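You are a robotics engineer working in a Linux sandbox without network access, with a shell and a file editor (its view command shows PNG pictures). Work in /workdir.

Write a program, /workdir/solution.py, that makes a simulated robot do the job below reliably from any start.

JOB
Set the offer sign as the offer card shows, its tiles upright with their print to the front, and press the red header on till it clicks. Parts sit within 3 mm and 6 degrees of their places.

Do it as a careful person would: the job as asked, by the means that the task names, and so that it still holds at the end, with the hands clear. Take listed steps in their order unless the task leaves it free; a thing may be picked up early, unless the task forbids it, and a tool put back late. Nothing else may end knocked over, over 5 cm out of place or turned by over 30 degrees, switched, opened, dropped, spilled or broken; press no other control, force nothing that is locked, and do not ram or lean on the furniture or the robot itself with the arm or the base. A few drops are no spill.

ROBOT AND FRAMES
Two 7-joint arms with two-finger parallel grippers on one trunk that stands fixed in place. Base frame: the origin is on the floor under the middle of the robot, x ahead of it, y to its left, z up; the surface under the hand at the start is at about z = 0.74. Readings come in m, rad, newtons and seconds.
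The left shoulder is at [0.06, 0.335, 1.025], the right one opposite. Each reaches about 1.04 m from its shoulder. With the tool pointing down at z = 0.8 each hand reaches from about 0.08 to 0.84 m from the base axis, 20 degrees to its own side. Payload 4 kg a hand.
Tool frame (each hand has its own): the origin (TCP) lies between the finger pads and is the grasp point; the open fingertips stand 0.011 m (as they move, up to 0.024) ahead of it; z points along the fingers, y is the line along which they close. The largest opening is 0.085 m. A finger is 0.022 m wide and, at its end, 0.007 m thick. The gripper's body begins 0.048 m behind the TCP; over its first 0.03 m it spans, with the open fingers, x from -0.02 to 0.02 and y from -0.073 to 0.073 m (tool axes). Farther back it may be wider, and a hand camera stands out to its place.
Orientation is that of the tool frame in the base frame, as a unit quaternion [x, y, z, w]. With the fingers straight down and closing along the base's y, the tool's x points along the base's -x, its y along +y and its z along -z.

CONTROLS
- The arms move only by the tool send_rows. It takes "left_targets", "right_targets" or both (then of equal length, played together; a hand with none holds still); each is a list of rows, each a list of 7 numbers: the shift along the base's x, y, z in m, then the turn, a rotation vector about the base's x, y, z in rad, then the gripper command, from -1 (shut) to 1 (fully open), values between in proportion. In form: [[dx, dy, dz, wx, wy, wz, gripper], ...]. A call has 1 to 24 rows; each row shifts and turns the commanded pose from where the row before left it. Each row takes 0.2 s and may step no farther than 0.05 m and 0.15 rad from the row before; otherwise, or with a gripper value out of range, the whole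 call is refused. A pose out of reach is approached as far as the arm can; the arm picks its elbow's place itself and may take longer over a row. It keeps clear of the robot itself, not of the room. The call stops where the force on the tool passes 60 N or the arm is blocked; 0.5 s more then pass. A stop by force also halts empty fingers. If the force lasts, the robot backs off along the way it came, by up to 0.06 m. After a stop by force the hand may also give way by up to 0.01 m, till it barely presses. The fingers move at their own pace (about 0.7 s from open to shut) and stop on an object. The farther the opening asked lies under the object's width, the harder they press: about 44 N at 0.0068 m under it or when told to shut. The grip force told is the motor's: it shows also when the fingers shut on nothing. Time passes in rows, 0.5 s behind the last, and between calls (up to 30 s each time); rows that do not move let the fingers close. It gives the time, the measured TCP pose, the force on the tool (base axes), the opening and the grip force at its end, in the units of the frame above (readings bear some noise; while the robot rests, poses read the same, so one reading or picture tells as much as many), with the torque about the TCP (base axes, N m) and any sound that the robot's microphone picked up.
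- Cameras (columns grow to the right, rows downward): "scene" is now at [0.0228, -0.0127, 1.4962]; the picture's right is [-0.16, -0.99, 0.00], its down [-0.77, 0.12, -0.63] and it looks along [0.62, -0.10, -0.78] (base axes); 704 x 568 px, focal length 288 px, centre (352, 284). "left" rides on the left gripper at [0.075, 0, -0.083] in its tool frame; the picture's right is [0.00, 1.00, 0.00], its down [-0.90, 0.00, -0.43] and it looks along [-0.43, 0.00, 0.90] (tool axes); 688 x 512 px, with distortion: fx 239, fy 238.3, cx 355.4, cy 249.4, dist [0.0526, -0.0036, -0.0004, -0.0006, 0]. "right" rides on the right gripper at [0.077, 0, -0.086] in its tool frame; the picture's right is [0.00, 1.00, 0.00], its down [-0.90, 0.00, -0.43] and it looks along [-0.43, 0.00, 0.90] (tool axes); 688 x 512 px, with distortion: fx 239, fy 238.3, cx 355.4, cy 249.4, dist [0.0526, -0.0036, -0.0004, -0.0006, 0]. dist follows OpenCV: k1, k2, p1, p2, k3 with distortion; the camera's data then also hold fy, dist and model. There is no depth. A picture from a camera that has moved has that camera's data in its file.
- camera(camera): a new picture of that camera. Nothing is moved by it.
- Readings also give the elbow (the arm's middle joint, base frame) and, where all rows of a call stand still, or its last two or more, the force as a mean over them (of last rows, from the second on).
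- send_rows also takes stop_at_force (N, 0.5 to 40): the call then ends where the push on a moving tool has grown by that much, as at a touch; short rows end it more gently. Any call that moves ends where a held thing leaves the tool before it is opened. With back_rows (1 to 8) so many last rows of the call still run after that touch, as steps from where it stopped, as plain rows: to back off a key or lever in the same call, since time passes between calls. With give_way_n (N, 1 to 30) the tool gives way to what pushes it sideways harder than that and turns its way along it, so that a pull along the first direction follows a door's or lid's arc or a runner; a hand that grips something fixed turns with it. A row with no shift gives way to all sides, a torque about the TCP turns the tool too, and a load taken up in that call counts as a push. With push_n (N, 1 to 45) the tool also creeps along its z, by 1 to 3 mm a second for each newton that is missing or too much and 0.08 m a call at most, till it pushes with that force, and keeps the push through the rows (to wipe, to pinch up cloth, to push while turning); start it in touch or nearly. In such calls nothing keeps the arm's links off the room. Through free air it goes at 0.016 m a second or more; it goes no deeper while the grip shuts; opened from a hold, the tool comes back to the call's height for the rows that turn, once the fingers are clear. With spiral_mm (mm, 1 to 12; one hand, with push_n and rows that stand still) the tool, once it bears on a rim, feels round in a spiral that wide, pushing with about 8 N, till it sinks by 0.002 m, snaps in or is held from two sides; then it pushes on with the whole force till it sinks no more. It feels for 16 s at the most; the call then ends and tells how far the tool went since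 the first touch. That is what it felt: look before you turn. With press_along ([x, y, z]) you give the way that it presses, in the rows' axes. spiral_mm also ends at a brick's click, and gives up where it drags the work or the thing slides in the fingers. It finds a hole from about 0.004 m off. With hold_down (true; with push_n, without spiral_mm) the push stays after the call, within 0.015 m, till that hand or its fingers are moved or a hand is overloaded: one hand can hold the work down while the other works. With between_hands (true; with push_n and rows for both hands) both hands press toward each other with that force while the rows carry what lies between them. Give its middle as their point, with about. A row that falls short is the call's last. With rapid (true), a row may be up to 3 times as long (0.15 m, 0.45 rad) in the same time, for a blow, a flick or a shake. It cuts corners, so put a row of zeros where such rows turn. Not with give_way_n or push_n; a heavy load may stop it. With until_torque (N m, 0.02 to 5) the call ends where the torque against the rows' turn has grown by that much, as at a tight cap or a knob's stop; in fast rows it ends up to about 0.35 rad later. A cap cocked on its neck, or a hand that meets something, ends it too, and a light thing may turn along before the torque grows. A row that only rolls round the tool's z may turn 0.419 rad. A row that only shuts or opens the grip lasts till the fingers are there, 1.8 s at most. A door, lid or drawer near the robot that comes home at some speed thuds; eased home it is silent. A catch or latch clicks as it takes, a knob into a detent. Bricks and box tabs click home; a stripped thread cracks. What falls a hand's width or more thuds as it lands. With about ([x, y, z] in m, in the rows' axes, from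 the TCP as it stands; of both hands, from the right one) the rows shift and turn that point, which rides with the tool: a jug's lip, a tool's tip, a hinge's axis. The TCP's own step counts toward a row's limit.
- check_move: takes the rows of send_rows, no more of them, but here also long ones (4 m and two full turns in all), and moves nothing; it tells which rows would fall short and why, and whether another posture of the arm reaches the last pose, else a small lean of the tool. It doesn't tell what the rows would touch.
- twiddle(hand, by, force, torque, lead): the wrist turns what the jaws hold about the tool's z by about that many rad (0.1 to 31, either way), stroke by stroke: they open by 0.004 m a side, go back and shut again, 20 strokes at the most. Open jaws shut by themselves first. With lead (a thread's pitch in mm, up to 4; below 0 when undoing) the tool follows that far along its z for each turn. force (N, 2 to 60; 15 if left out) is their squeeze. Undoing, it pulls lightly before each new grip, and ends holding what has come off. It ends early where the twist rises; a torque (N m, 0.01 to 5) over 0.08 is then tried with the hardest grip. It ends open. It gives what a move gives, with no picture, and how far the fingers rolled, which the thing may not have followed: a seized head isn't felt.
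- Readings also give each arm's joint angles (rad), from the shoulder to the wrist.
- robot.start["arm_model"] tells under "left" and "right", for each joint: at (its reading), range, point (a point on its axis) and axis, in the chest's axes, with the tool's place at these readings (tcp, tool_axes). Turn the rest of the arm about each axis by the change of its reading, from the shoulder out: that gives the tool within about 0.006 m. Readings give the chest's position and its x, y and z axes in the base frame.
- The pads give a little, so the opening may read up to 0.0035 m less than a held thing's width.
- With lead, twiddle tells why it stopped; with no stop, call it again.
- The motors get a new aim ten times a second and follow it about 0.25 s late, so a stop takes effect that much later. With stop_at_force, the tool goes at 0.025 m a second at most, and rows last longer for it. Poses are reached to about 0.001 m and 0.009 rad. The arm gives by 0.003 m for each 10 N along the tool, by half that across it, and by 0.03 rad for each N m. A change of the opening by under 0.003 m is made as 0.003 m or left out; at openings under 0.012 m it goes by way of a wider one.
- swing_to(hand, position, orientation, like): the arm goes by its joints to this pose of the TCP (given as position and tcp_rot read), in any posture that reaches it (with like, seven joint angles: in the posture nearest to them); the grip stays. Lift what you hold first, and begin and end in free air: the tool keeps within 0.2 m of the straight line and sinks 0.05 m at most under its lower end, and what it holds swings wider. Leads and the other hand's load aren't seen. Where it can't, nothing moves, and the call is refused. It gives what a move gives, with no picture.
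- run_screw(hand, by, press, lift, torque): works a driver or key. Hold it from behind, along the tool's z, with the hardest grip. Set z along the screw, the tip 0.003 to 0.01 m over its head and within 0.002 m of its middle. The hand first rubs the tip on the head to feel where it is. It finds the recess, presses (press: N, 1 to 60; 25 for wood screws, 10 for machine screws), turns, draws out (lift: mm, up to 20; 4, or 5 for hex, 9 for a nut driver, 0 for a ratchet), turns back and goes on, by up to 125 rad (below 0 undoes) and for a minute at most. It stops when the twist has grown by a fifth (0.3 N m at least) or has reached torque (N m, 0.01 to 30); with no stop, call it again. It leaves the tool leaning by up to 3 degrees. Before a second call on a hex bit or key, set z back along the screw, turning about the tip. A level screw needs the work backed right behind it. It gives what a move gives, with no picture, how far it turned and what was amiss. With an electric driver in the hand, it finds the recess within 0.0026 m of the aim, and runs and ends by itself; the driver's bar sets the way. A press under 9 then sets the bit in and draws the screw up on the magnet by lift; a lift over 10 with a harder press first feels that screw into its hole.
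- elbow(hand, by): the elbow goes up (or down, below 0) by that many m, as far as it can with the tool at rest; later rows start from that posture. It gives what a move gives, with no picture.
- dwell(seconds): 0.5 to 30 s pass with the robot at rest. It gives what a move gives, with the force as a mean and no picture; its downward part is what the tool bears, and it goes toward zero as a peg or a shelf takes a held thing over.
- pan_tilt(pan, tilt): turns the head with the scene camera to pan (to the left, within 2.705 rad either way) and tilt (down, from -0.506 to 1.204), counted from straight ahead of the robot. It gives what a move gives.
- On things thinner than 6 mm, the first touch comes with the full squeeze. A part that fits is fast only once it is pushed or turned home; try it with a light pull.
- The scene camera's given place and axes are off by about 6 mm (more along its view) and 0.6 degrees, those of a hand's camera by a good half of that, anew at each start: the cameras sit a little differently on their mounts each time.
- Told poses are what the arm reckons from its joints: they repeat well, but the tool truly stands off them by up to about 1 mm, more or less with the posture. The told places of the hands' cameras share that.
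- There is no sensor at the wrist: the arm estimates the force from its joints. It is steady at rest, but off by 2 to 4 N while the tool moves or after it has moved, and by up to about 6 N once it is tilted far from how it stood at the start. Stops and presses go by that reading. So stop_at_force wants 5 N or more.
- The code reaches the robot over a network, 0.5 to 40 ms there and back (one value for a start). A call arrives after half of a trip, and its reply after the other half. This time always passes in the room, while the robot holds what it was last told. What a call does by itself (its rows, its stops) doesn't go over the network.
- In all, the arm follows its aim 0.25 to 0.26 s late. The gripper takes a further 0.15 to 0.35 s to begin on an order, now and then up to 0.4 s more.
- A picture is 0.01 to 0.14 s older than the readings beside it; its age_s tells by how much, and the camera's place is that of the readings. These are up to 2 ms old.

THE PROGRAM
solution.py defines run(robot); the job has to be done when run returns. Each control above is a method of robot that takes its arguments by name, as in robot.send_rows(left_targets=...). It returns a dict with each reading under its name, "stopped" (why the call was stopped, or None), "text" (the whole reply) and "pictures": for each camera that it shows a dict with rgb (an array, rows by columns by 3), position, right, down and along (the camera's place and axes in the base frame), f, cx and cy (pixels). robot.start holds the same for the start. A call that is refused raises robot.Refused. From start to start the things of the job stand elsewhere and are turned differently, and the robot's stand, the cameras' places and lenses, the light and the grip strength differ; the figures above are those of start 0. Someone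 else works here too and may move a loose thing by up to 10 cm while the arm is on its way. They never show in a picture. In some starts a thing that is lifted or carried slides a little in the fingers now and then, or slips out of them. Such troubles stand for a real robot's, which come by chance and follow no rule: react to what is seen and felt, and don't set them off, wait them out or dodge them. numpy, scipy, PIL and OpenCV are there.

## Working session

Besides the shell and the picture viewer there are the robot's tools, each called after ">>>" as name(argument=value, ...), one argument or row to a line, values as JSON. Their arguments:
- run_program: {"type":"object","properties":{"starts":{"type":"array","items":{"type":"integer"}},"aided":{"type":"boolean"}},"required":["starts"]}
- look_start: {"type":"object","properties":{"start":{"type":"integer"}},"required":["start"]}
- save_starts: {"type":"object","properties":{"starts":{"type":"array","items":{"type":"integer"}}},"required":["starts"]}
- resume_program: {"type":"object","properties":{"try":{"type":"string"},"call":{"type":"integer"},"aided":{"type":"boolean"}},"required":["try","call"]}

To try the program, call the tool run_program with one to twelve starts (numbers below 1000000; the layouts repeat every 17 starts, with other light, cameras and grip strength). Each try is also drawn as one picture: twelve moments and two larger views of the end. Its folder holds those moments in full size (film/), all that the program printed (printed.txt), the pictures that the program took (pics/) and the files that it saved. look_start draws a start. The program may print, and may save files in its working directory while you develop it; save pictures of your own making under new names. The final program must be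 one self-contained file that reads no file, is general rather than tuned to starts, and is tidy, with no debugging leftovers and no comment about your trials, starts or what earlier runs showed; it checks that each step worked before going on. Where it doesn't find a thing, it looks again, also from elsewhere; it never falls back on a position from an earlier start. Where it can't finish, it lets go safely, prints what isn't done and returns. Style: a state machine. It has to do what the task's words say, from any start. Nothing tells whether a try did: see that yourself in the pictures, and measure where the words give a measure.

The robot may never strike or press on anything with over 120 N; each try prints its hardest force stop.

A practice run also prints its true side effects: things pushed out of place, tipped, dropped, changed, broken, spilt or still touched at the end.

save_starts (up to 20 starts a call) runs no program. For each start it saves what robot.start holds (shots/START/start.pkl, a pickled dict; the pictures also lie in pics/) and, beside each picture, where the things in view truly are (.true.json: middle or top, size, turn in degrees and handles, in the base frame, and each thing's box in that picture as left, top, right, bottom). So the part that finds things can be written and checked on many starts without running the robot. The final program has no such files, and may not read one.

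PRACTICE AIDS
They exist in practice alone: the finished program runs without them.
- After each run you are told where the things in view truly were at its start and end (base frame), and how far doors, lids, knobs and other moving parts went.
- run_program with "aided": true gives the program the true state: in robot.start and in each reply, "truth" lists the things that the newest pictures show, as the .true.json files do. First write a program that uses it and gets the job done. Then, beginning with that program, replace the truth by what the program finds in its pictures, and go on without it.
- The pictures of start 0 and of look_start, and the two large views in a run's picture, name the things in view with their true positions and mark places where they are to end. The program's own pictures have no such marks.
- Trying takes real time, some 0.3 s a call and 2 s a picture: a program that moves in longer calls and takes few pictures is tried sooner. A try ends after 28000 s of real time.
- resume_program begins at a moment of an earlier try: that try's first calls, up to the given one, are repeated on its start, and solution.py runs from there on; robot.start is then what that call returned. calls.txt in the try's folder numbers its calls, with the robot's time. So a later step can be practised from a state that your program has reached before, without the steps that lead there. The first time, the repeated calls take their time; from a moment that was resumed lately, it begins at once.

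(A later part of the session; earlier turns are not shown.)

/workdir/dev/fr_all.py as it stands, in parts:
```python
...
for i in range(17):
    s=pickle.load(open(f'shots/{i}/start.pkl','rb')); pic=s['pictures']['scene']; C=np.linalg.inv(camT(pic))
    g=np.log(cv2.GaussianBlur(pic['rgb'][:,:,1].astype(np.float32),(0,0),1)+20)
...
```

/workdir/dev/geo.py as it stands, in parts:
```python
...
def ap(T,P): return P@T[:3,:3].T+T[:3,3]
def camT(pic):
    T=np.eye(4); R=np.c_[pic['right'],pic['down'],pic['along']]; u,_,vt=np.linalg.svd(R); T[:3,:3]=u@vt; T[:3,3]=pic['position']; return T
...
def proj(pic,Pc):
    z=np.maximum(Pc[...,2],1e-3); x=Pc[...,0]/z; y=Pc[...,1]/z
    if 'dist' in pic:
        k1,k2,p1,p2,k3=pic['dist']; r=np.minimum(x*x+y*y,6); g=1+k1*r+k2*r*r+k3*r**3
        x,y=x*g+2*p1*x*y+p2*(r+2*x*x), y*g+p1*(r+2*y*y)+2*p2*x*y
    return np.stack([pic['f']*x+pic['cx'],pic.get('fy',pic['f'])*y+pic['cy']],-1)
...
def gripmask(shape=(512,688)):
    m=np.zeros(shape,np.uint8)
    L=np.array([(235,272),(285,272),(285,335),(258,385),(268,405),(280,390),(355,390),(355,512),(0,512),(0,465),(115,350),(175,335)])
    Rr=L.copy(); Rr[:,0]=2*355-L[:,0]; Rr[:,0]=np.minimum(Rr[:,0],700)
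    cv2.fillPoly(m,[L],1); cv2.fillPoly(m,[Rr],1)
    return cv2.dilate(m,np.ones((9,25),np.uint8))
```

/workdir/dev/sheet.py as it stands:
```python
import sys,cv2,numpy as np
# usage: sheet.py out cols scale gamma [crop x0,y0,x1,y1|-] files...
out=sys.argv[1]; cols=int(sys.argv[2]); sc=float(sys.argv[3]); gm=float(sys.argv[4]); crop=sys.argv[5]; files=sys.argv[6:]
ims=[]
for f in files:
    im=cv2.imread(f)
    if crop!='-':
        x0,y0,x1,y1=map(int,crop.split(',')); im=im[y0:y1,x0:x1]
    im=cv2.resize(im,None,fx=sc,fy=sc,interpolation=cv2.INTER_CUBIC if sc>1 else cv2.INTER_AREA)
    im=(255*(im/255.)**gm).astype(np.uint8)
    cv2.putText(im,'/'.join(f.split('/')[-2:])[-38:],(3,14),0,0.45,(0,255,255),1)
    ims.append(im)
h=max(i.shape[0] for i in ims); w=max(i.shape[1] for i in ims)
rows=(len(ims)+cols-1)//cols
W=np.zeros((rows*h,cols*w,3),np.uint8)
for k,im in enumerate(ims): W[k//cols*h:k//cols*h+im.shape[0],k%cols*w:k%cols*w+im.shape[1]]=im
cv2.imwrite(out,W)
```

View /workdir/start0/pics/000_scene.png

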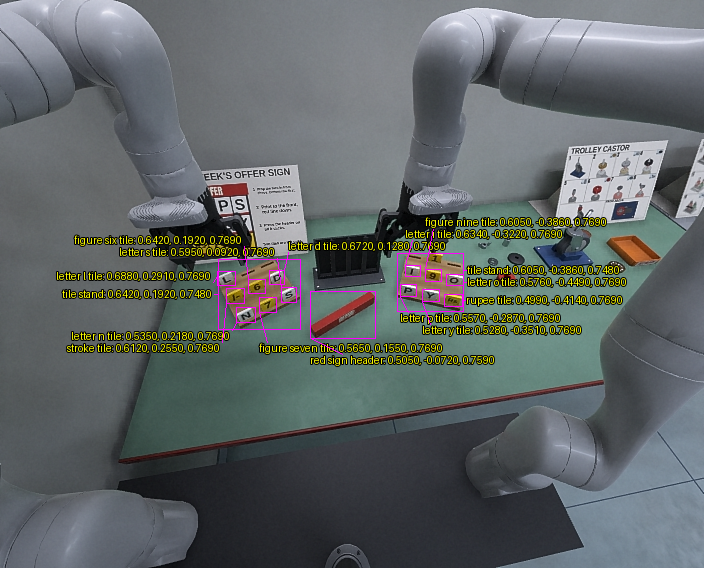

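```bash
cd /workdir; ls runs/005_start0 | head -60; ls runs/004_start5 | grep png; python3 dev/sheet.py pics/a.png 2 1 0.8 - runs/005_start0/x01_scene.png runs/005_start0/x02_over_left.png runs/005_start0/x03_over_right.png runs/005_start0/x04_hover_right.png; cat shots/0/pics/*scene.true.json | head -c 2500
```

```text
calls.txt
film
film.png
pics
printed.txt
solution.py
x01_scene.pkl
x01_scene.png
x02_over_left.pkl
x02_over_left.png
x03_over_right.pkl
x03_over_right.png
x04_hover_right.pkl
x04_hover_right.png
x05_at_right.pkl
x05_at_right.png
x06_held_right.pkl
x06_held_right.png
x07_above_right.pkl
x07_above_right.png
x08_in_right.pkl
x08_in_right.png
x09_check_right.pkl
x09_check_right.png
x10_hover_left.pkl
x10_hover_left.png
x11_at_left.pkl
x11_at_left.png
x12_held_left.pkl
x12_held_left.png
x13_above_left.pkl
x13_above_left.png
x14_in_left.pkl
x14_in_left.png
x15_check_left.pkl
x15_check_left.png
x16_hover_right.pkl
x16_hover_right.png
x17_at_right.pkl
x17_at_right.png
x18_held_right.pkl
x18_held_right.png
x19_above_right.pkl
x19_above_right.png
x20_in_right.pkl
x20_in_right.png
x21_check_right.pkl
x21_check_right.png
x22_hover_left.pkl
x22_hover_left.png
x23_at_left.pkl
x23_at_left.png
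x24_held_left.pkl
x24_held_left.png
x25_above_left.pkl
x25_above_left.png
x26_in_left.pkl
x26_in_left.png
x27_check_left.pkl
x27_check_left.png
film.png
x01_scene.png
x02_frame_right0.png
x03_frame_right1.png
x04_frame_right2.png
x05_frame_right3.png
x06_frame_right4.png
x07_frame_right5.png
x08_frame_right6.png
x09_frame_right7.png
x10_frame_right8.png
x11_frame_right9.png
x12_frame_right10.png
x13_frame_left0.png
x14_frame_left1.png
x15_frame_left2.png
x16_frame_left3.png
x17_frame_left4.png
x18_frame_left5.png
x19_frame_left6.png
x20_frame_left7.png
x21_frame_left8.png
x22_frame_left9.png
x23_frame_left10.png
x24_card.png
x25_standL.png
x26_standR.png
x27_hdr.png
x28_hdr.png
x29_hdr_held.png
x30_scene.png
x31_hdr_in.png
x32_hdr_in.png
x33_hdr_in.png
x34_hdr_in.png
{"time_s": 0.0, "things": [{"name": "letter n tile", "centre": [0.535, 0.218, 0.769], "size": [0.044, 0.008, 0.046], "yaw": -65.0, "tilt": 0, "foot_top_z": [0.746, 0.792], "box": [236, 307, 255, 322]}, {"name": "figure seven tile", "centre": [0.565, 0.155, 0.769], "size": [0.044, 0.008, 0.046], "yaw": -65.0, "tilt": 0, "foot_top_z": [0.746, 0.792], "box": [259, 297, 276, 312]}, {"name": "letter s tile", "centre": [0.595, 0.092, 0.769], "size": [0.044, 0.008, 0.046], "yaw": -65.0, "tilt": 0, "foot_top_z": [0.746, 0.792], "box": [281, 287, 296, 302]}, {"name": "stroke tile", "centre": [0.612, 0.255, 0.769], "size": [0.044, 0.008, 0.046], "yaw": -65.0, "tilt": 0, "foot_top_z": [0.746, 0.792], "box": [226, 288, 244, 303]}, {"name": "letter d tile", "centre": [0.672, 0.128, 0.769], "size": [0.044, 0.008, 0.046], "yaw": -65.0, "tilt": 0, "foot_top_z": [0.746, 0.792], "box": [269, 270, 284, 284]}, {"name": "letter l tile", "centre": [0.688, 0.291, 0.769], "size": [0.044, 0.008, 0.046], "yaw": -65.0, "tilt": 0, "foot_top_z":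 [0.746, 0.792], "box": [217, 271, 235, 285]}, {"name": "letter p tile", "centre": [0.557, -0.287, 0.769], "size": [0.044, 0.008, 0.046], "yaw": -114.0, "tilt": 0, "foot_top_z": [0.746, 0.792], "box": [400, 284, 416, 296]}, {"name": "letter y tile", "centre": [0.528, -0.351, 0.769], "size": [0.044, 0.008, 0.046], "yaw": -114.0, "tilt": 0, "foot_top_z": [0.746, 0.792], "box": [422, 289, 439, 301]}, {"name": "rupee tile", "centre": [0.499, -0.414, 0.769], "size": [0.044, 0.008, 0.046], "yaw": -114.0, "tilt": 0, "foot_top_z": [0.746, 0.792], "box": [444, 294, 462, 306]}, {"name": "letter i tile", "centre": [0.634, -0.322, 0.769], "size": [0.044, 0.008, 0.046], "yaw": -114.0, "tilt": 0, "foot_top_z": [0.746, 0.792], "box": [405, 265, 420, 276]}, {"name": "figure nine tile", "centre": [0.605, -0.386, 0.769], "size": [0.044, 0.008, 0.046], "yaw": -114.0, "tilt": 0, "foot_top_z": [0.746, 0.792], "box": [425, 269, 441, 281]}, {"name": "letter o tile", "centre": [0.576, -0.449, 0.769], "size": [0.044, 0.008, 0.046], "yaw": -114.0, "tilt": 0, "foot_top_z": [0.746, 0.792], "box": [446, 274, 463, 285]}, {"name": "red sign header", "centre": [0.505, -0.072, 0.759], "size": [0.22, 0.026, 0.038], "yaw": -63.0, "tilt": 0, "foot_top_z": [0.74, 0.778], "box": [310, 291, 375, 338]}, {"name": "figure six tile", "centre": [0.642, 0.192, 0.769], "size": [0.044, 0.008, 0.046], "yaw": -65.0, "tilt": 0, "foot_top_z": [0.746, 0.792], "box": [248, 279, 265, 293]}, {"name
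```

View /workdir/pics/a.png

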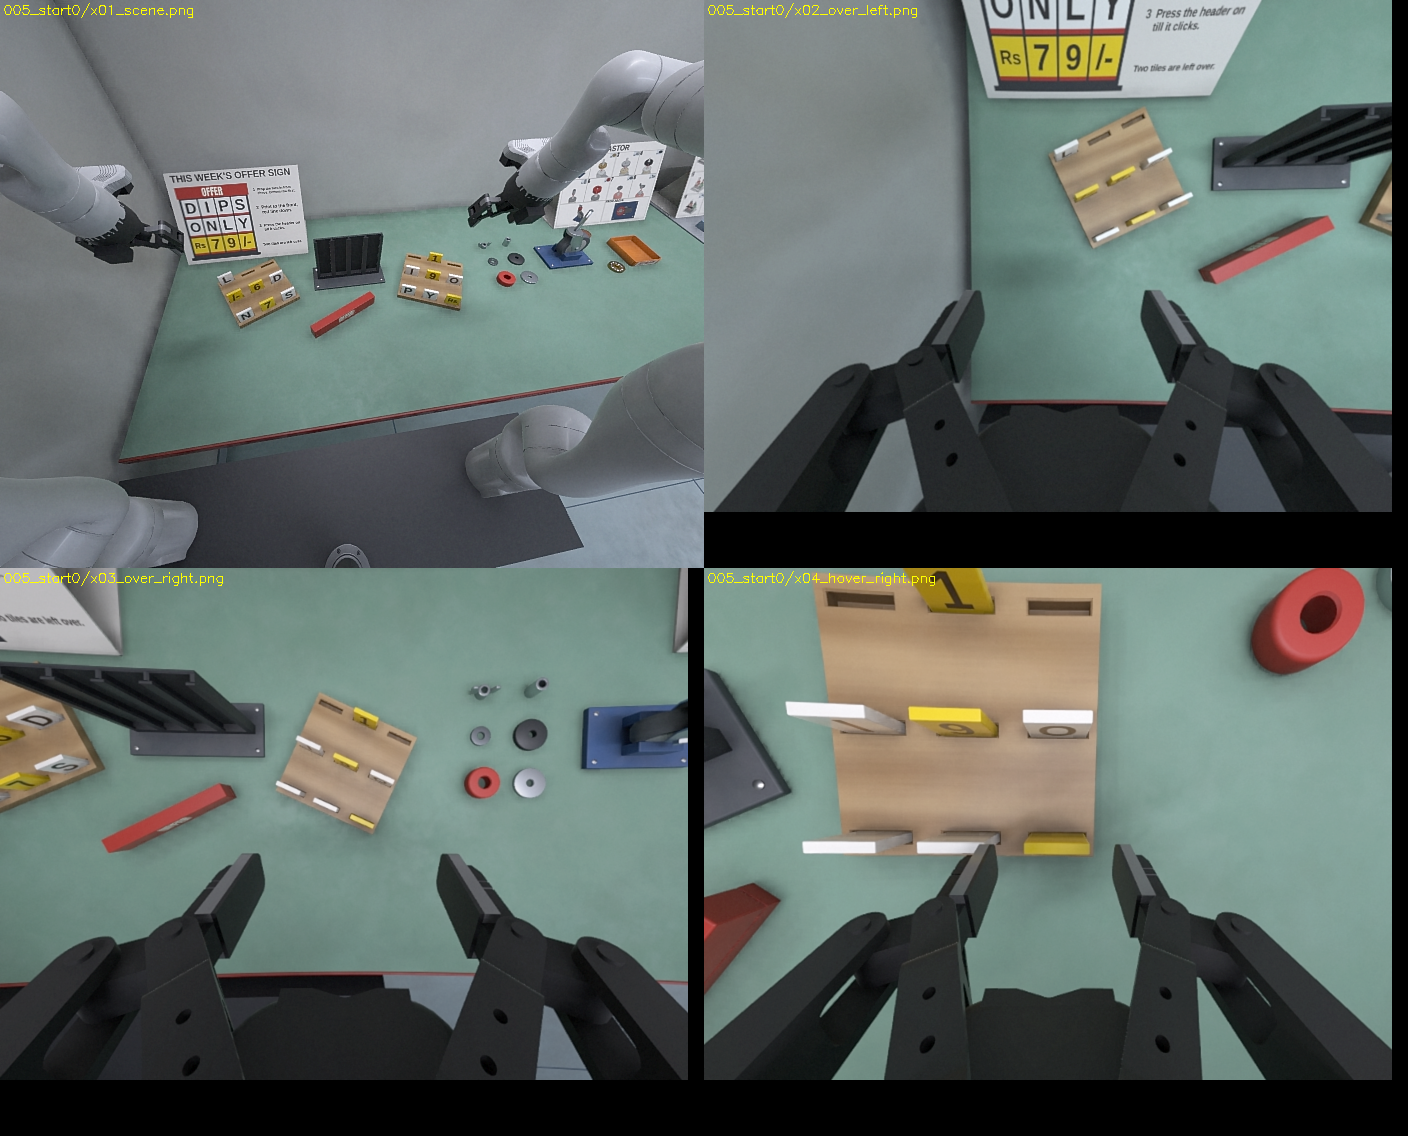

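```bash
cd /workdir; grep -E "^swing|REFUSED" runs/005_start0/printed.txt | cut -c1-220; python3 - <<'E'
import pickle,glob,numpy as np
for f in sorted(glob.glob('runs/005_start0/x*.pkl')):
    d=pickle.load(open(f,'rb'))['last']; h='left' if 'left' in f else 'right'
    if any(k in f for k in('hover','at_','held','above')): print(f[16:-4],d[h+'_joint angles'],d[h+'_elbow'])
E
```

```text
swing left [0.48 0.3  1.1 ] err [-0.3  0.5 -0.4] 0.0051 like [ 2.26  0.07  2.22  1.82 -0.04  0.93 -0.03] got [2.101, 0.131, 2.196, 1.841, -0.169, 0.949, 0.141] low 1.09 None dt 7.9 5.3
swing right [ 0.48 -0.4   1.1 ] err [-0.3  0.   0.1] 0.0041 like [-2.17  0.06 -2.    1.8  -0.03  0.93  0.19] got [-2.044, -0.01, -1.747, 1.777, -0.161, 0.949, 0.361] low 1.095 None dt 6.6 4.4
swing right [ 0.496 -0.413  0.865] err [-0.1  0.4 -0.2] 0.0033 like [-0.56  0.45 -0.59  2.14  0.95  0.45 -1.19] got [-0.534, 0.459, -0.552, 2.124, 0.939, 0.443, -1.176] low 0.865 None dt 5.2 3.6
swing right [ 0.667 -0.033  1.004] err [0.4 0.5 0.2] 0.0031 like [ 0.53  0.7   0.    1.03  0.2   1.11 -0.6 ] got [0.536, 0.707, 0.005, 1.021, 0.194, 1.119, -0.593] low 0.992 None dt 4.2 4.3
swing right [ 0.55 -0.35  1.02] err [0.1 0.  0.5] 0.0041 like [-0.67  0.18 -0.4   2.02 -0.78  0.54  1.33] got [-0.686, 0.195, -0.415, 2.009, -0.777, 0.543, 1.33] low 0.992 None dt 6.3 4.3
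swing left [0.56  0.153 0.864] err [0.3 0.2 0. ] 0.0045 like [ 0.72  0.6   0.15  1.88  0.85  0.53 -1.76] got [0.738, 0.593, 0.185, 1.888, 0.836, 0.515, -1.744] low 0.864 None dt 6.1 4.3
swing left [ 0.665 -0.084  1.003] err [ 0.5 -0.   0.2] 0.0051 like [ 0.75  0.78 -0.    0.98  0.44  1.01 -0.92] got [0.757, 0.78, 0.01, 0.979, 0.44, 0.998, -0.922] low 0.994 None dt 3.3 3.4
swing left [0.55 0.2  1.02] err [-0.4  0.5  0.3] 0.0052 like [ 1.02  0.24  1.05  2.06 -1.07  0.51  1.23] got [0.988, 0.185, 0.984, 2.08, -0.979, 0.471, 1.157] low 0.982 None dt 6.7 4.7
swing right [ 0.6   -0.384  0.864] err [-0.5  0.2 -0.1] 0.0042 like [-0.31  0.58 -0.48  2.01 -1.68 -0.49  1.38] got [-0.283, 0.583, -0.436, 2.004, -1.676, -0.466, 1.374] low 0.864 None dt 3.7 2.4
REFUSED it found no way there; nothing moved
swing right [ 0.55 -0.35  1.02] err [ 0.1 -0.3 -0.4] 0.0033 like [-0.67  0.18 -0.4   2.02 -0.78  0.54  1.33] got [-0.621, 0.19, -0.34, 2.012, -0.806, 0.552, 1.358] low 0.987 None dt 5.5 3.6
swing left [0.607 0.253 0.864] err [ 0.   0.1 -0.2] 0.0048 like [ 0.35  0.59  0.    1.9   1.04  0.45 -1.69] got [0.346, 0.585, -0.005, 1.894, 1.025, 0.457, -1.677] low 0.864 None dt 9.0 5.7
swing left [ 0.665 -0.187  1.003] err [0.2 0.  0. ] 0.0049 like [ 0.86  1.06  0.    0.4   0.43  1.32 -0.89] got [0.862, 1.052, 0.003, 0.415, 0.426, 1.307, -0.895] low 0.993 None dt 4.1 4.1
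swing left [0.55 0.2  1.02] err [0.1 0.4 0.2] 0.0054 like [ 1.02  0.24  1.05  2.06 -1.07  0.51  1.23] got [0.99, 0.185, 0.983, 2.08, -0.977, 0.468, 1.154] low 0.99 None dt 6.7 4.3
swing right [ 0.571 -0.447  0.864] err [ 0.3  0.1 -0.4] 0.0027 like [-0.6   0.58 -0.65  2.1  -1.53 -0.48  1.38] got [-0.56, 0.581, -0.581, 2.079, -1.531, -0.45, 1.384] low 0.864 None dt 3.6 2.3
REFUSED it found no way there; nothing moved
swing right [ 0.55 -0.35  1.02] err [0.  0.2 0.3] 0.006 like [-0.67  0.18 -0.4   2.02 -0.78  0.54  1.33] got [-0.634, 0.188, -0.356, 2.014, -0.803, 0.546, 1.358] low 0.986 None dt 5.9 4.0
swing left [0.532 0.217 0.865] err [0.2 0.1 0.4] 0.0039 like [ 0.52  0.51  0.17  1.93  0.36  0.5  -1.12] got [0.527, 0.503, 0.183, 1.927, 0.346, 0.504, -1.096] low 0.865 None dt 7.2 4.7
swing left [ 0.667 -0.084  1.004] err [0.3 0.6 0.3] 0.0052 like [ 0.69  0.93  0.    0.59  0.22  1.36 -0.71] got [0.693, 0.925, 0.014, 0.59, 0.216, 1.358, -0.705] low 0.997 None dt 4.4 4.4
swing left [0.55 0.2  1.02] err [-0.2  0.2 -0.2] 0.0036 like [ 1.02  0.24  1.05  2.06 -1.07  0.51  1.23] got [0.986, 0.185, 0.983, 2.086, -0.998, 0.466, 1.175] low 0.992 None dt 6.2 4.1
swing left [0.683 0.289 0.864] err [ 0.1  0.3 -0.5] 0.0025 like [ 0.23  0.69  0.    1.68  0.83  0.46 -1.36] got [0.241, 0.686, 0.023, 1.674, 0.801, 0.454, -1.337] low 0.864 None dt 8.0 5.6
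swing left [ 0.665 -0.135  1.003] err [-0.2 -0.6 -0.1] 0.0008 like [ 0.81  0.89  0.    0.75  0.44  1.13 -0.93] got [0.808, 0.894, -0.007, 0.749, 0.445, 1.133, -0.929] low 0.993 None dt 2.8 3.0
swing left [0.55 0.2  1.02] err [-0.1 -0.4 -0.1] 0.0047 like [ 1.02  0.24  1.05  2.06 -1.07  0.51  1.23] got [0.99, 0.188, 0.988, 2.079, -0.986, 0.473, 1.164] low 0.985 None dt 6.8 4.7
swing right [ 0.525 -0.35   0.865] err [0.  0.  0.2] 0.0072 like [-0.22  0.46 -0.38  2.05  0.8   0.47 -1.21] got [-0.213, 0.469, -0.361, 2.037, 0.775, 0.471, -1.171] low 0.865 None dt 8.1 5.3
swing right [ 0.667 -0.187  1.004] err [ 0.2  0.2 -0.4] 0.0047 like [ 0.28  0.55 -0.    1.31  0.12  0.95 -0.33] got [0.279, 0.552, 0.002, 1.302, 0.117, 0.955, -0.332] low 0.994 None dt 2.6 2.8
swing right [ 0.55 -0.35  1.02] err [-0.2  0.3 -0.1] 0.001 like [-0.67  0.18 -0.4   2.02 -0.78  0.54  1.33] got [-0.667, 0.194, -0.396, 2.011, -0.78, 0.543, 1.332] low 0.992 None dt 5.5 3.6
swing left [0.667 0.126 0.864] err [ 0.3 -0.2  0. ] 0.005 like [ 0.61  0.77  0.12  1.5   0.64  0.65 -1.44] got [0.62, 0.768, 0.147, 1.496, 0.602, 0.641, -1.41] low 0.864 None dt 8.2 5.5
swing left [ 0.665 -0.033  1.003] err [-0.2 -0.  -0.6] 0.0022 like [ 0.69  0.69  0.    1.15  0.44  0.9  -0.89] got [0.686, 0.691, 0.0, 1.148, 0.442, 0.902, -0.89] low 0.996 None dt 1.7 1.7
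swing left [0.55 0.2  1.02] err [ 0.  -0.2  0.8] 0.003 like [ 1.02  0.24  1.05  2.06 -1.07  0.51  1.23] got [1.0, 0.187, 1.0, 2.082, -0.998, 0.473, 1.173] low 0.979 None dt 6.6 4.6
swing right [ 0.629 -0.32   0.864] err [ 0.1  0.2 -0.3] 0.0067 like [-0.03  0.61 -0.3   1.89  1.26  0.5  -1.7 ] got [0.0, 0.611, -0.262, 1.88, 1.225, 0.487, -1.67] low 0.864 None dt 9.4 6.3
swing right [ 0.665 -0.084  1.003] err [ 0.1  0.1 -0.1] 0.0034 like [ 0.51  0.54  0.    1.43  0.4   0.72 -0.75] got [0.515, 0.536, 0.012, 1.433, 0.4, 0.712, -0.749] low 0.989 None dt 2.7 2.7
swing right [ 0.55 -0.35  1.02] err [ 0.4 -0.3 -0.2] 0.0048 like [-0.67  0.18 -0.4   2.02 -0.78  0.54  1.33] got [-0.703, 0.197, -0.44, 2.014, -0.773, 0.529, 1.328] low 0.981 None dt 6.7 4.7
swing right [ 0.554 -0.286  0.865] err [-0.7  0.7  0.1] 0.0051 like [ 0.22  0.5  -0.    1.93  0.46  0.47 -1.03] got [0.246, 0.497, 0.037, 1.934, 0.44, 0.464, -1.009] low 0.865 None dt 7.4 5.1
swing right [ 0.667 -0.135  1.004] err [ 0.4 -0.3  0.3] 0.0045 like [ 0.37  0.59 -0.    1.24  0.15  0.99 -0.43] got [0.363, 0.588, -0.003, 1.236, 0.145, 0.993, -0.422] low 0.996 None dt 2.0 2.0
swing right [ 0.55 -0.35  1.02] err [ 0.   0.  -0.1] 0.0056 like [-0.67  0.18 -0.4   2.02 -0.78  0.54  1.33] got [-0.668, 0.194, -0.396, 2.012, -0.787, 0.543, 1.335] low 0.993 None dt 5.8 4.0
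swing left [0.59  0.09  0.864] err [-0.4 -0.5  0.5] 0.0067 like [ 0.77  0.7   0.13  1.66  0.72  0.65 -1.66] got [0.778, 0.693, 0.155, 1.66, 0.688, 0.651, -1.628] low 0.864 None dt 8.8 5.9
swing left [ 0.665 -0.187  1.003] err [ 0.2 -0.2  0.4] 0.0053 like [ 0.86  1.06  0.    0.4   0.43  1.32 -0.89] got [0.855, 1.056, -0.031, 0.407, 0.457, 1.316, -0.902] low 0.996 None dt 3.5 3.7
swing left [0.55 0.2  1.02] err [0.5 0.  0.9] 0.0055 like [ 1.02  0.24  1.05  2.06 -1.07  0.51  1.23] got [0.988, 0.187, 0.984, 2.077, -0.976, 0.475, 1.157] low 0.987 None dt 6.7 4.7
x04_hover_right [-0.48, 0.496, -0.476, 2.142, 1.018, 0.387, -1.255] [0.2319, -0.427, 1.396]
x05_at_right [-0.248, 0.581, -0.168, 2.189, 1.344, 0.192, -1.606] [0.2819, -0.3921, 1.3769]
x06_held_right [-0.819, 0.258, -0.855, 1.901, 0.473, 0.798, -0.696] [0.125, -0.41, 1.433]
x07_above_right [0.534, 0.726, 0.005, 1.093, 0.194, 1.033, -0.609] [0.3028, -0.1931, 1.34]
x10_hover_left [0.754, 0.635, 0.209, 1.901, 0.859, 0.468, -1.784] [0.2471, 0.1631, 1.363]
x11_at_left [0.826, 0.754, 0.319, 1.925, 0.93, 0.33, -1.918] [0.26, 0.1211, 1.3299]
x12_held_left [0.641, 0.389, 0.044, 1.707, 0.632, 0.853, -1.421] [0.1921, 0.2389, 1.4141]
x13_above_left [0.761, 0.798, 0.021, 1.047, 0.452, 0.915, -0.953] [0.2818, 0.1262, 1.3192]
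x16_hover_right [-0.257, 0.623, -0.403, 2.016, -1.56, -0.452, 1.253] [0.294, -0.3969, 1.3681]
x17_at_right [-0.25, 0.75, -0.403, 2.037, -1.278, -0.506, 0.974] [0.3351, -0.4059, 1.334]
x18_held_right [-0.532, 0.405, -0.764, 1.824, -2.215, -0.716, 1.967] [0.1958, -0.4181, 1.4129]
x19_above_right [-0.072, 0.667, -0.819, 1.546, -2.068, -0.85, 1.977] [0.3152, -0.3558, 1.3579]
x22_hover_left [0.379, 0.623, 0.042, 1.918, 1.121, 0.403, -1.796] [0.2899, 0.244, 1.3659]
x23_at_left [0.501, 0.74, 0.218, 1.944, 1.309, 0.255, -2.056] [0.312, 0.1979, 1.3351]
x24_held_left [0.178, 0.393, -0.234, 1.714, 0.723, 0.777, -1.272] [0.2181, 0.307, 1.4142]
x25_above_left [0.864, 1.058, 0.01, 0.51, 0.431, 1.227, -0.932] [0.3019, 0.055, 1.231]
x28_hover_right [-0.545, 0.627, -0.564, 2.098, -1.388, -0.461, 1.243] [0.265, -0.462, 1.368]
x29_at_right [-0.557, 0.778, -0.592, 2.121, -1.11, -0.565, 1.005] [0.3049, -0.49, 1.3271]
x30_held_right [-0.873, 0.415, -0.991, 1.895, -2.166, -0.686, 2.049] [0.16, -0.4619, 1.4119]
x31_above_right [0.134, 0.798, -0.89, 1.36, -1.955, -1.044, 1.859] [0.356, -0.298, 1.322]
x34_hover_left [0.532, 0.538, 0.197, 1.958, 0.353, 0.429, -1.117] [0.2498, 0.2251, 1.385]
x35_at_left [0.578, 0.656, 0.255, 1.991, 0.372, 0.286, -1.173] [0.279, 0.194, 1.3569]
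x36_held_left [0.508, 0.3, 0.15, 1.733, 0.267, 0.88, -0.948] [0.172, 0.2741, 1.4259]
x37_above_left [0.691, 0.92, 0.014, 0.707, 0.218, 1.243, -0.723] [0.321, 0.121, 1.2801]
x40_hover_left [0.272, 0.719, 0.07, 1.693, 0.827, 0.396, -1.389] [0.328, 0.2611, 1.3411]
x41_at_left [0.353, 0.815, 0.195, 1.721, 0.876, 0.262, -1.501] [0.3502, 0.2289, 1.3121]
x42_held_left [0.131, 0.515, -0.148, 1.506, 0.616, 0.768, -1.052] [0.265, 0.308, 1.3919]
x43_above_left [0.812, 0.904, 0.003, 0.829, 0.456, 1.047, -0.967] [0.2921, 0.0942, 1.2849]
x46_hover_right [-0.143, 0.501, -0.274, 2.07, 0.853, 0.394, -1.271] [0.2571, -0.364, 1.3948]
x47_at_right [0.005, 0.607, -0.08, 2.11, 1.094, 0.237, -1.527] [0.2999, -0.3341, 1.3711]
x48_held_right [-0.405, 0.269, -0.581, 1.833, 0.452, 0.824, -0.822] [0.1569, -0.379, 1.4309]
x49_above_right [0.274, 0.576, 0.0, 1.368, 0.12, 0.864, -0.332] [0.282, -0.2731, 1.3781]
x52_hover_left [0.639, 0.796, 0.178, 1.524, 0.621, 0.583, -1.454] [0.3052, 0.155, 1.3181]
x53_at_left [0.675, 0.894, 0.23, 1.531, 0.637, 0.501, -1.529] [0.3201, 0.129, 1.2869]
x54_held_left [0.574, 0.607, 0.066, 1.328, 0.517, 0.937, -1.22] [0.2652, 0.204, 1.3699]
x55_above_left [0.695, 0.716, 0.019, 1.21, 0.457, 0.82, -0.93] [0.276, 0.1569, 1.3421]
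x58_hover_right [0.037, 0.641, -0.201, 1.908, 1.332, 0.426, -1.787] [0.3101, -0.3261, 1.3629]
x59_at_right [0.11, 0.74, -0.096, 1.929, 1.599, 0.361, -2.101] [0.3422, -0.304, 1.3361]
x60_held_right [-0.187, 0.433, -0.515, 1.702, 0.833, 0.763, -1.187] [0.23, -0.3678, 1.408]
x61_above_right [0.522, 0.571, 0.03, 1.482, 0.414, 0.634, -0.782] [0.26, -0.221, 1.3791]
x64_hover_right [0.241, 0.539, 0.047, 1.948, 0.449, 0.407, -1.012] [0.2711, -0.2841, 1.3863]
x65_at_right [0.304, 0.644, 0.133, 1.988, 0.483, 0.257, -1.077] [0.303, -0.2589, 1.3609]
x66_held_right [0.152, 0.307, -0.08, 1.723, 0.305, 0.855, -0.817] [0.1859, -0.316, 1.4259]
x67_above_right [0.374, 0.618, 0.005, 1.292, 0.159, 0.915, -0.442] [0.2889, -0.2461, 1.3683]
x70_hover_left [0.796, 0.728, 0.187, 1.684, 0.707, 0.59, -1.682] [0.2602, 0.133, 1.3378]
x71_at_left [0.833, 0.824, 0.246, 1.707, 0.744, 0.478, -1.765] [0.2729, 0.105, 1.31]
x72_held_left [0.726, 0.515, 0.072, 1.494, 0.578, 0.951, -1.407] [0.2191, 0.196, 1.391]
x73_above_left [0.857, 1.054, -0.021, 0.511, 0.464, 1.229, -0.944] [0.303, 0.057, 1.2331]
```

```bash
cd /workdir; python3 dev/sheet.py pics/a.png 2 1 0.7 - runs/005_start0/x06_held_right.png runs/005_start0/x07_above_right.png runs/005_start0/x31_above*.png runs/004_start5/x26_standR.png runs/004_start5/x24_card.png shots/3/pics/*left.png
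```

```text
(no output)
```

View /workdir/pics/a.png

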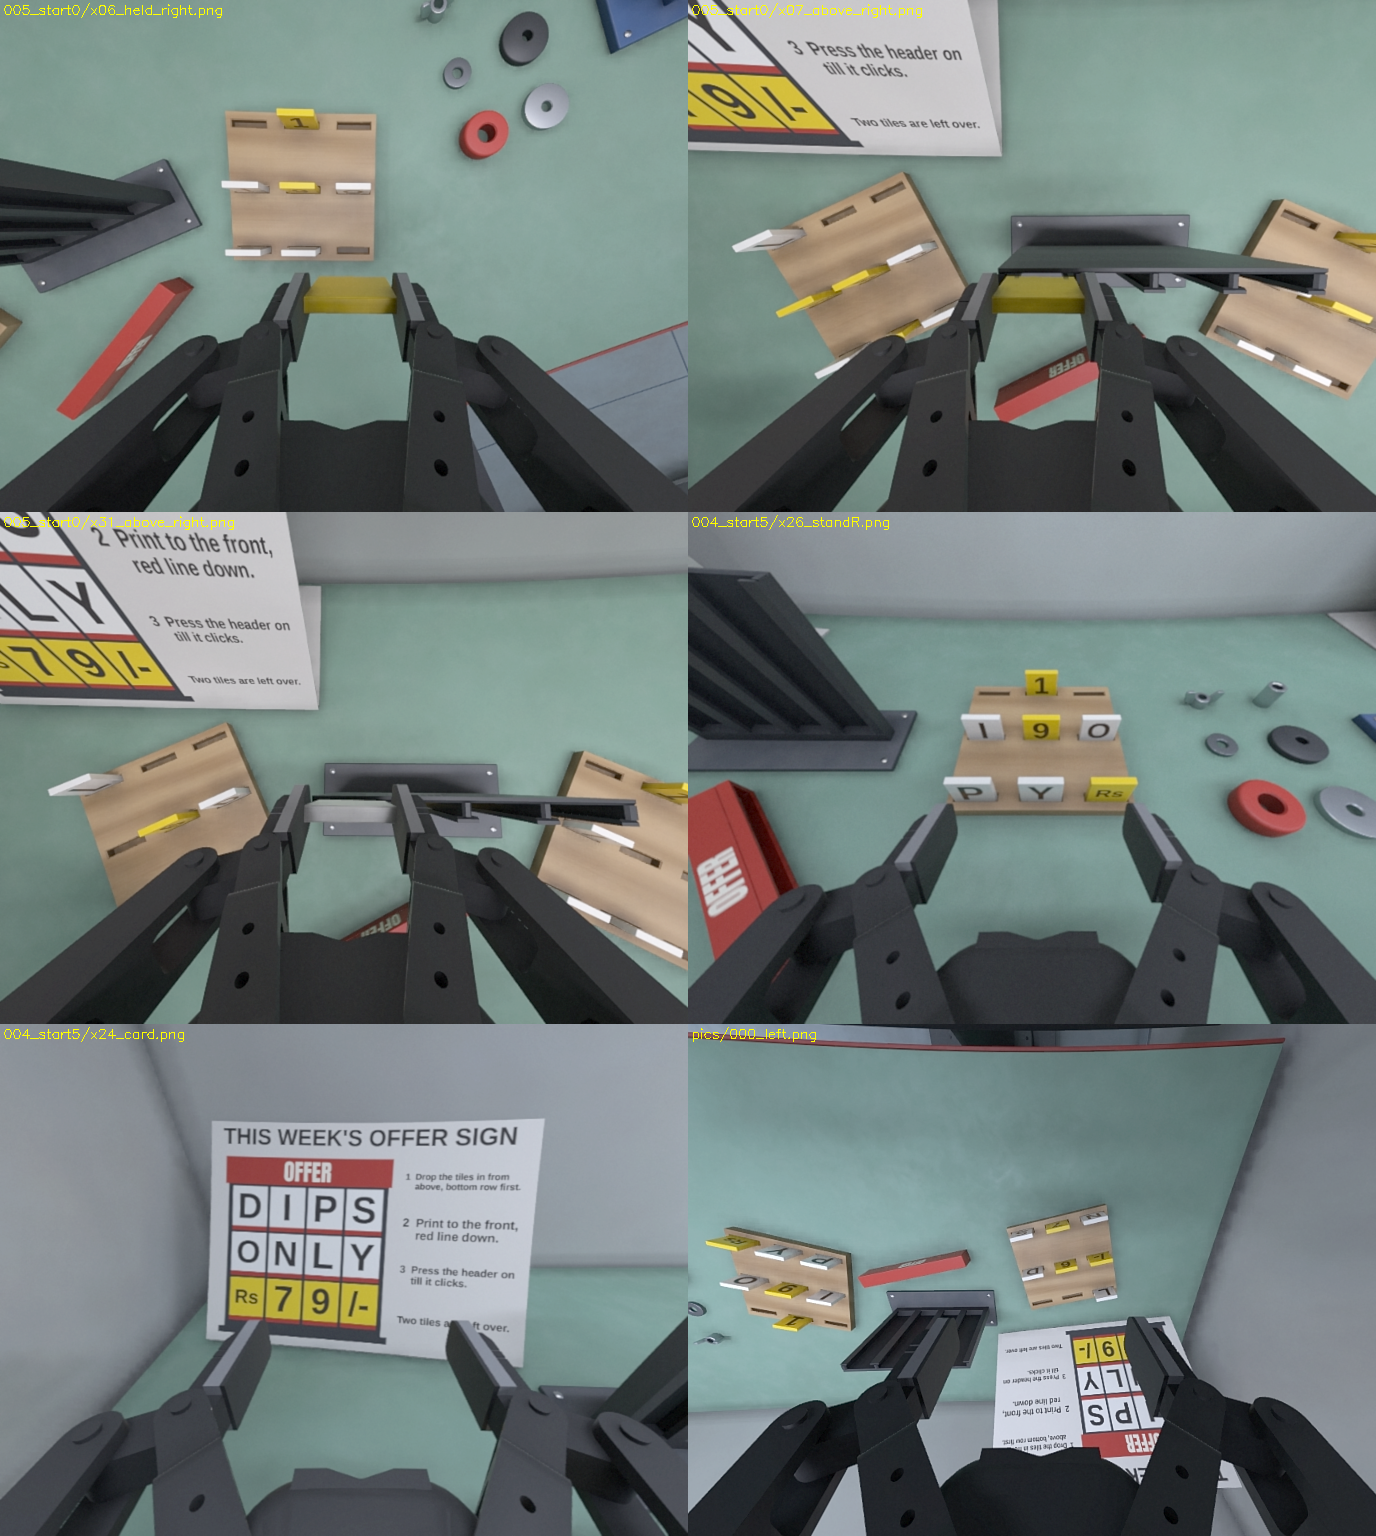

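```bash
cd /workdir; cat > dev/col.py <<'E'
import sys; sys.path.insert(0,'dev')
from geo import *
import json
G=np.stack(np.meshgrid(np.arange(.35,.9,.02),np.arange(-.5,.4,.02),[.74]),-1).reshape(-1,3)
GM=gripmask()
for i in range(17):
    s=pickle.load(open(f'shots/{i}/start.pkl','rb'))
    out=[]
    for c in ('scene','left','right'):
        pic=s['pictures'][c]; C=np.linalg.inv(camT(pic)); im=cv2.GaussianBlur(pic['rgb'].astype(np.float32),(0,0),1)
        def col(P):
            uv=proj(pic,ap(C,np.atleast_2d(P))).round().astype(int); ok=(uv>=0).all(1)&(uv[:,0]<im.shape[1])&(uv[:,1]<im.shape[0])
            uv=uv[ok]
            if c!='scene': uv=uv[GM[uv[:,1],uv[:,0]]==0]
            return im[uv[:,1],uv[:,0]]
        f=lambda v: np.c_[np.log((v[:,0]+8)/(v[:,1]+8)),np.log((v[:,1]+8)/(v[:,2]+8)),np.log(v.mean(1)+8)]
        v=f(col(G)); t=np.median(v,0)
        th=json.load(open(glob.glob(f'shots/{i}/pics/*scene.true.json')[0]))['things']
        w=[]
        for o in th:
            if o['name']=='tile stand':
                R=Rot.from_euler('z',o['yaw']+90,degrees=True).as_matrix(); w.append(col(np.array([[x,y,.008] for x in(-.04,-.03,.04,.05) for y in np.linspace(-.08,.08,8)])@R.T+o['centre']))
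        w=np.concatenate(w) if w else np.zeros((0,3)); a=f(im.reshape(-1,3))-t
        red=a[a[:,0]>.8]; ye=a[a[:,1]>.7]
        g=f(im[470:500,300:400].reshape(-1,3))-t
        out.append(f"{c[0]} tab{t.round(2)} wood{(np.median(f(w),0)-t).round(2) if len(w) else ''} red{np.median(red,0).round(1)} ye{np.median(ye,0).round(1)} g{np.median(g,0)[2].round(1)}")
    print(i,' | '.join(out).replace('  ',' '))
E
python3 dev/col.py 2>/dev/null
```

```text
0 s tab[-0.22 0.07 4.72] wood[0.42 0.21 0.12] red[ 1.1 -0. -0.4] ye[ 0.4 1. -0.2] g-0.6000000238418579 | l tab[-0.28 0.07 4.94] wood[0.44 0.2 0.07] red[ 0.9 -0.1 -0.2] ye[ 0.4 1.1 -0.1] g-1.600000023841858 | r tab[-0.23 0.08 4.65] wood[0.45 0.22 0.08] red[ 1. -0. -0.3] ye[ 0.4 1.1 -0.1] g-1.600000023841858
1 s tab[-0.25 0.04 4.78] wood[ 0.42 0.21 -0.07] red[ 1.1 0. -0.4] ye[ 0.4 0.9 -0.2] g-0.699999988079071 | l tab[-0.26 0.08 4.76] wood[ 0.44 0.18 -0.05] red[ 1. -0. -0.6] ye[ 0.4 1.1 -0.1] g-1.899999976158142 | r tab[-0.25 0.07 4.8 ] wood[ 0.46 0.21 -0.07] red[ 1.1 -0. -0.3] ye[ 0.4 1.1 -0.1] g-1.7000000476837158
2 s tab[-0.22 0.09 4.99] wood[0.4 0.17 0.17] red[ 0.9 0. -0.5] ye[ 0.4 0.9 -0.4] g-0.699999988079071 | l tab[-0.2  0.09 5. ] wood[0.41 0.19 0.07] red[ 1.1 0. -0.4] ye[ 0.3 1.1 -0.2] g-2.299999952316284 | r tab[-0.22 0.1  5.14] wood[0.39 0.14 0.12] red[ 1.1 -0. -0.3] ye[ 0.3 1.1 -0.2] g-2.200000047683716
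3 s tab[-0.28 -0.01 4.79] wood[0.4 0.22 0.01] red[ 1.1 -0. -0.4] ye[ 0.4 0.9 -0.1] g-0.8999999761581421 | l tab[-0.27 0.01 4.88] wood[ 0.43 0.17 -0.03] red[ 1. -0. -0.4] ye[ 0.4 1. -0.2] g-1.7999999523162842 | r tab[-0.26 0.02 4.7 ] wood[ 0.45 0.2 -0.05] red[ 1.1 -0. -0.2] ye[ 0.4 1.1 -0.1] g-1.7000000476837158
4 s tab[-0.18 0.16 4.78] wood[0.45 0.23 0.02] red[ 1. -0. -0.5] ye[ 0.4 1. -0.2] g-0.6000000238418579 | l tab[-0.23 0.13 4.86] wood[ 0.44 0.22 -0.01] red[ 1. -0.1 -0.6] ye[ 0.4 1.1 -0.2] g-1.899999976158142 | r tab[-0.19 0.18 4.88] wood[ 0.46 0.24 -0.06] red[ 1. -0. -0.2] ye[ 0.4 1.1 -0.1] g-1.899999976158142
5 s tab[-0.26 0.07 4.67] wood[0.44 0.2 0.01] red[ 0.9 -0. -0.6] ye[ 0.4 1. -0.3] g-0.30000001192092896 | l tab[-0.28 0.03 4.71] wood[ 0.45 0.19 -0.02] red[ 1. -0. -0.5] ye[ 0.4 1.1 -0.1] g-1.5 | r tab[-0.28 0.05 4.73] wood[ 0.46 0.21 -0.05] red[ 1.2 -0. -0.3] ye[ 0.4 1. -0.2] g-1.5
6 s tab[-0.28 0.04 4.9 ] wood red[ 1. -0. -0.5] ye[ 0.4 0.9 -0.3] g-0.800000011920929 | l tab[-0.33 0.01 4.78] wood red[ 1.1 -0. -0.3] ye[ 0.4 1.1 -0.2] g-1.7000000476837158 | r tab[-0.31 -0.  4.82] wood red[ 1.1 -0. -0.3] ye[ 0.4 1.1 -0.2] g-1.7999999523162842
7 s tab[-0.25 0.04 5.03] wood[0.39 0.17 0.16] red[ 0.9 -0. -0.5] ye[ 0.4 0.9 -0.3] g-0.800000011920929 | l tab[-0.21 0.07 5.04] wood[0.4 0.18 0.05] red[ 1.1 -0. -0.5] ye[ 0.3 1.1 -0.1] g-2.4000000953674316 | r tab[-0.24 0.06 5.06] wood[0.41 0.19 0.04] red[ 1. -0. -0.4] ye[ 0.3 1.1 -0.1] g-2.4000000953674316
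8 s tab[-0.27 0.08 4.72] wood[0.41 0.19 0.18] red[ 1. -0. -0.4] ye[ 0.4 0.9 -0.3] g-0.6000000238418579 | l tab[-0.25 0.1  4.76] wood[0.45 0.2 0.07] red[ 1.2 -0. -0.3] ye[ 0.4 1.1 -0.2] g-1.5 | r tab[-0.27 0.1  4.74] wood[0.44 0.19 0.1 ] red[ 1.1 -0. -0.5] ye[ 0.4 1.1 -0.1] g-1.7000000476837158
9 s tab[-0.3  0.07 4.76] wood red[ 1. -0. -0.5] ye[ 0.4 1. -0.1] g-0.699999988079071 | l tab[-0.26 0.07 4.87] wood red[ 1.1 -0. -0.2] ye[ 0.4 1.1 -0.1] g-1.5 | r tab[-0.32 0.05 4.74] wood red[ 1.2 -0. -0.2] ye[ 0.4 1.1 -0.1] g-1.399999976158142
10 s tab[-0.23 0.08 5.01] wood[ 0.4  0.2 -0.03] red[ 1.1 -0. -0.4] ye[ 0.3 0.9 -0.3] g-1.0 | l tab[-0.23 0.06 5.16] wood[0.39 0.15 0.01] red[ 1. -0. -0.5] ye[ 0.3 1. -0.2] g-2.0999999046325684 | r tab[-0.29 0.02 5.11] wood[ 0.41 0.22 -0.07] red[ 1. -0. -0.2] ye[ 0.3 1.1 -0.2] g-2.200000047683716
11 s tab[-0.22 0.09 4.69] wood[0.4 0.2 0.01] red[ 1.1 0. -0.4] ye[ 0.3 1. -0.1] g-0.6000000238418579 | l tab[-0.25 0.11 4.6 ] wood[ 0.43 0.18 -0.03] red[ 1.2 -0. -0.3] ye[ 0.4 1.1 -0.1] g-1.5 | r tab[-0.27 0.09 4.67] wood[ 0.46 0.22 -0.06] red[ 1. -0. -0.4] ye[ 0.4 1.2 -0.1] g-1.600000023841858
12 s tab[-0.25 0.04 4.91] wood red[ 0.9 -0.1 -0.6] ye[ 0.4 1. -0.2] g-0.0 | l tab[-0.28 0.03 4.91] wood red[ 1. -0. -0.5] ye[ 0.4 1.1 -0.1] g-1.7000000476837158 | r tab[-0.27 0.02 4.93] wood red[ 1. -0. -0.4] ye[ 0.4 1. -0.2] g-1.7000000476837158
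13 s tab[-0.16 0.11 4.83] wood[ 0.44 0.21 -0.05] red[ 1.1 -0. -0.4] ye[ 0.4 1. -0.1] g-0.699999988079071 | l tab[-0.25 0.08 4.93] wood[ 0.43 0.17 -0.06] red[ 1. -0. -0.6] ye[ 0.4 1.1 -0.2] g-1.600000023841858 | r tab[-0.24 0.08 4.93] wood[ 0.44 0.22 -0.07] red[ 1.1 -0. -0.3] ye[ 0.4 1.1 -0.2] g-1.7000000476837158
14 s tab[-0.2  0.07 4.83] wood red[ 1. -0. -0.4] ye[ 0.3 1.1 -0.2] g-0.20000000298023224 | l tab[-0.24 0.08 4.82] wood red[ 1.1 -0. -0.4] ye[ 0.4 1.1 -0.2] g-1.7000000476837158 | r tab[-0.23 0.09 4.84] wood red[ 1.1 -0. -0.2] ye[ 0.4 1.1 -0.1] g-1.7000000476837158
15 s tab[-0.36 0.02 4.71] wood red[ 0.9 -0. -0.5] ye[ 0.4 0.9 -0.2] g-0.6000000238418579 | l tab[-0.25 0.07 4.78] wood red[ 1.1 -0. -0.4] ye[ 0.4 1.1 -0.2] g-1.600000023841858 | r tab[-0.29 0.04 4.85] wood red[ 1. -0. -0.4] ye[ 0.4 1.1 -0.2] g-1.600000023841858
16 s tab[-0.32 0.04 4.81] wood red[ 0.9 -0. -0.5] ye[ 0.4 0.9 -0.3] g-0.6000000238418579 | l tab[-0.24 0.06 4.89] wood red[ 1.1 -0. -0.2] ye[ 0.4 1.1 -0.1] g-1.7999999523162842 | r tab[-0.22 0.09 4.83] wood red[ 1. -0. -0.4] ye[ 0.4 1.1 -0.1] g-1.899999976158142
```

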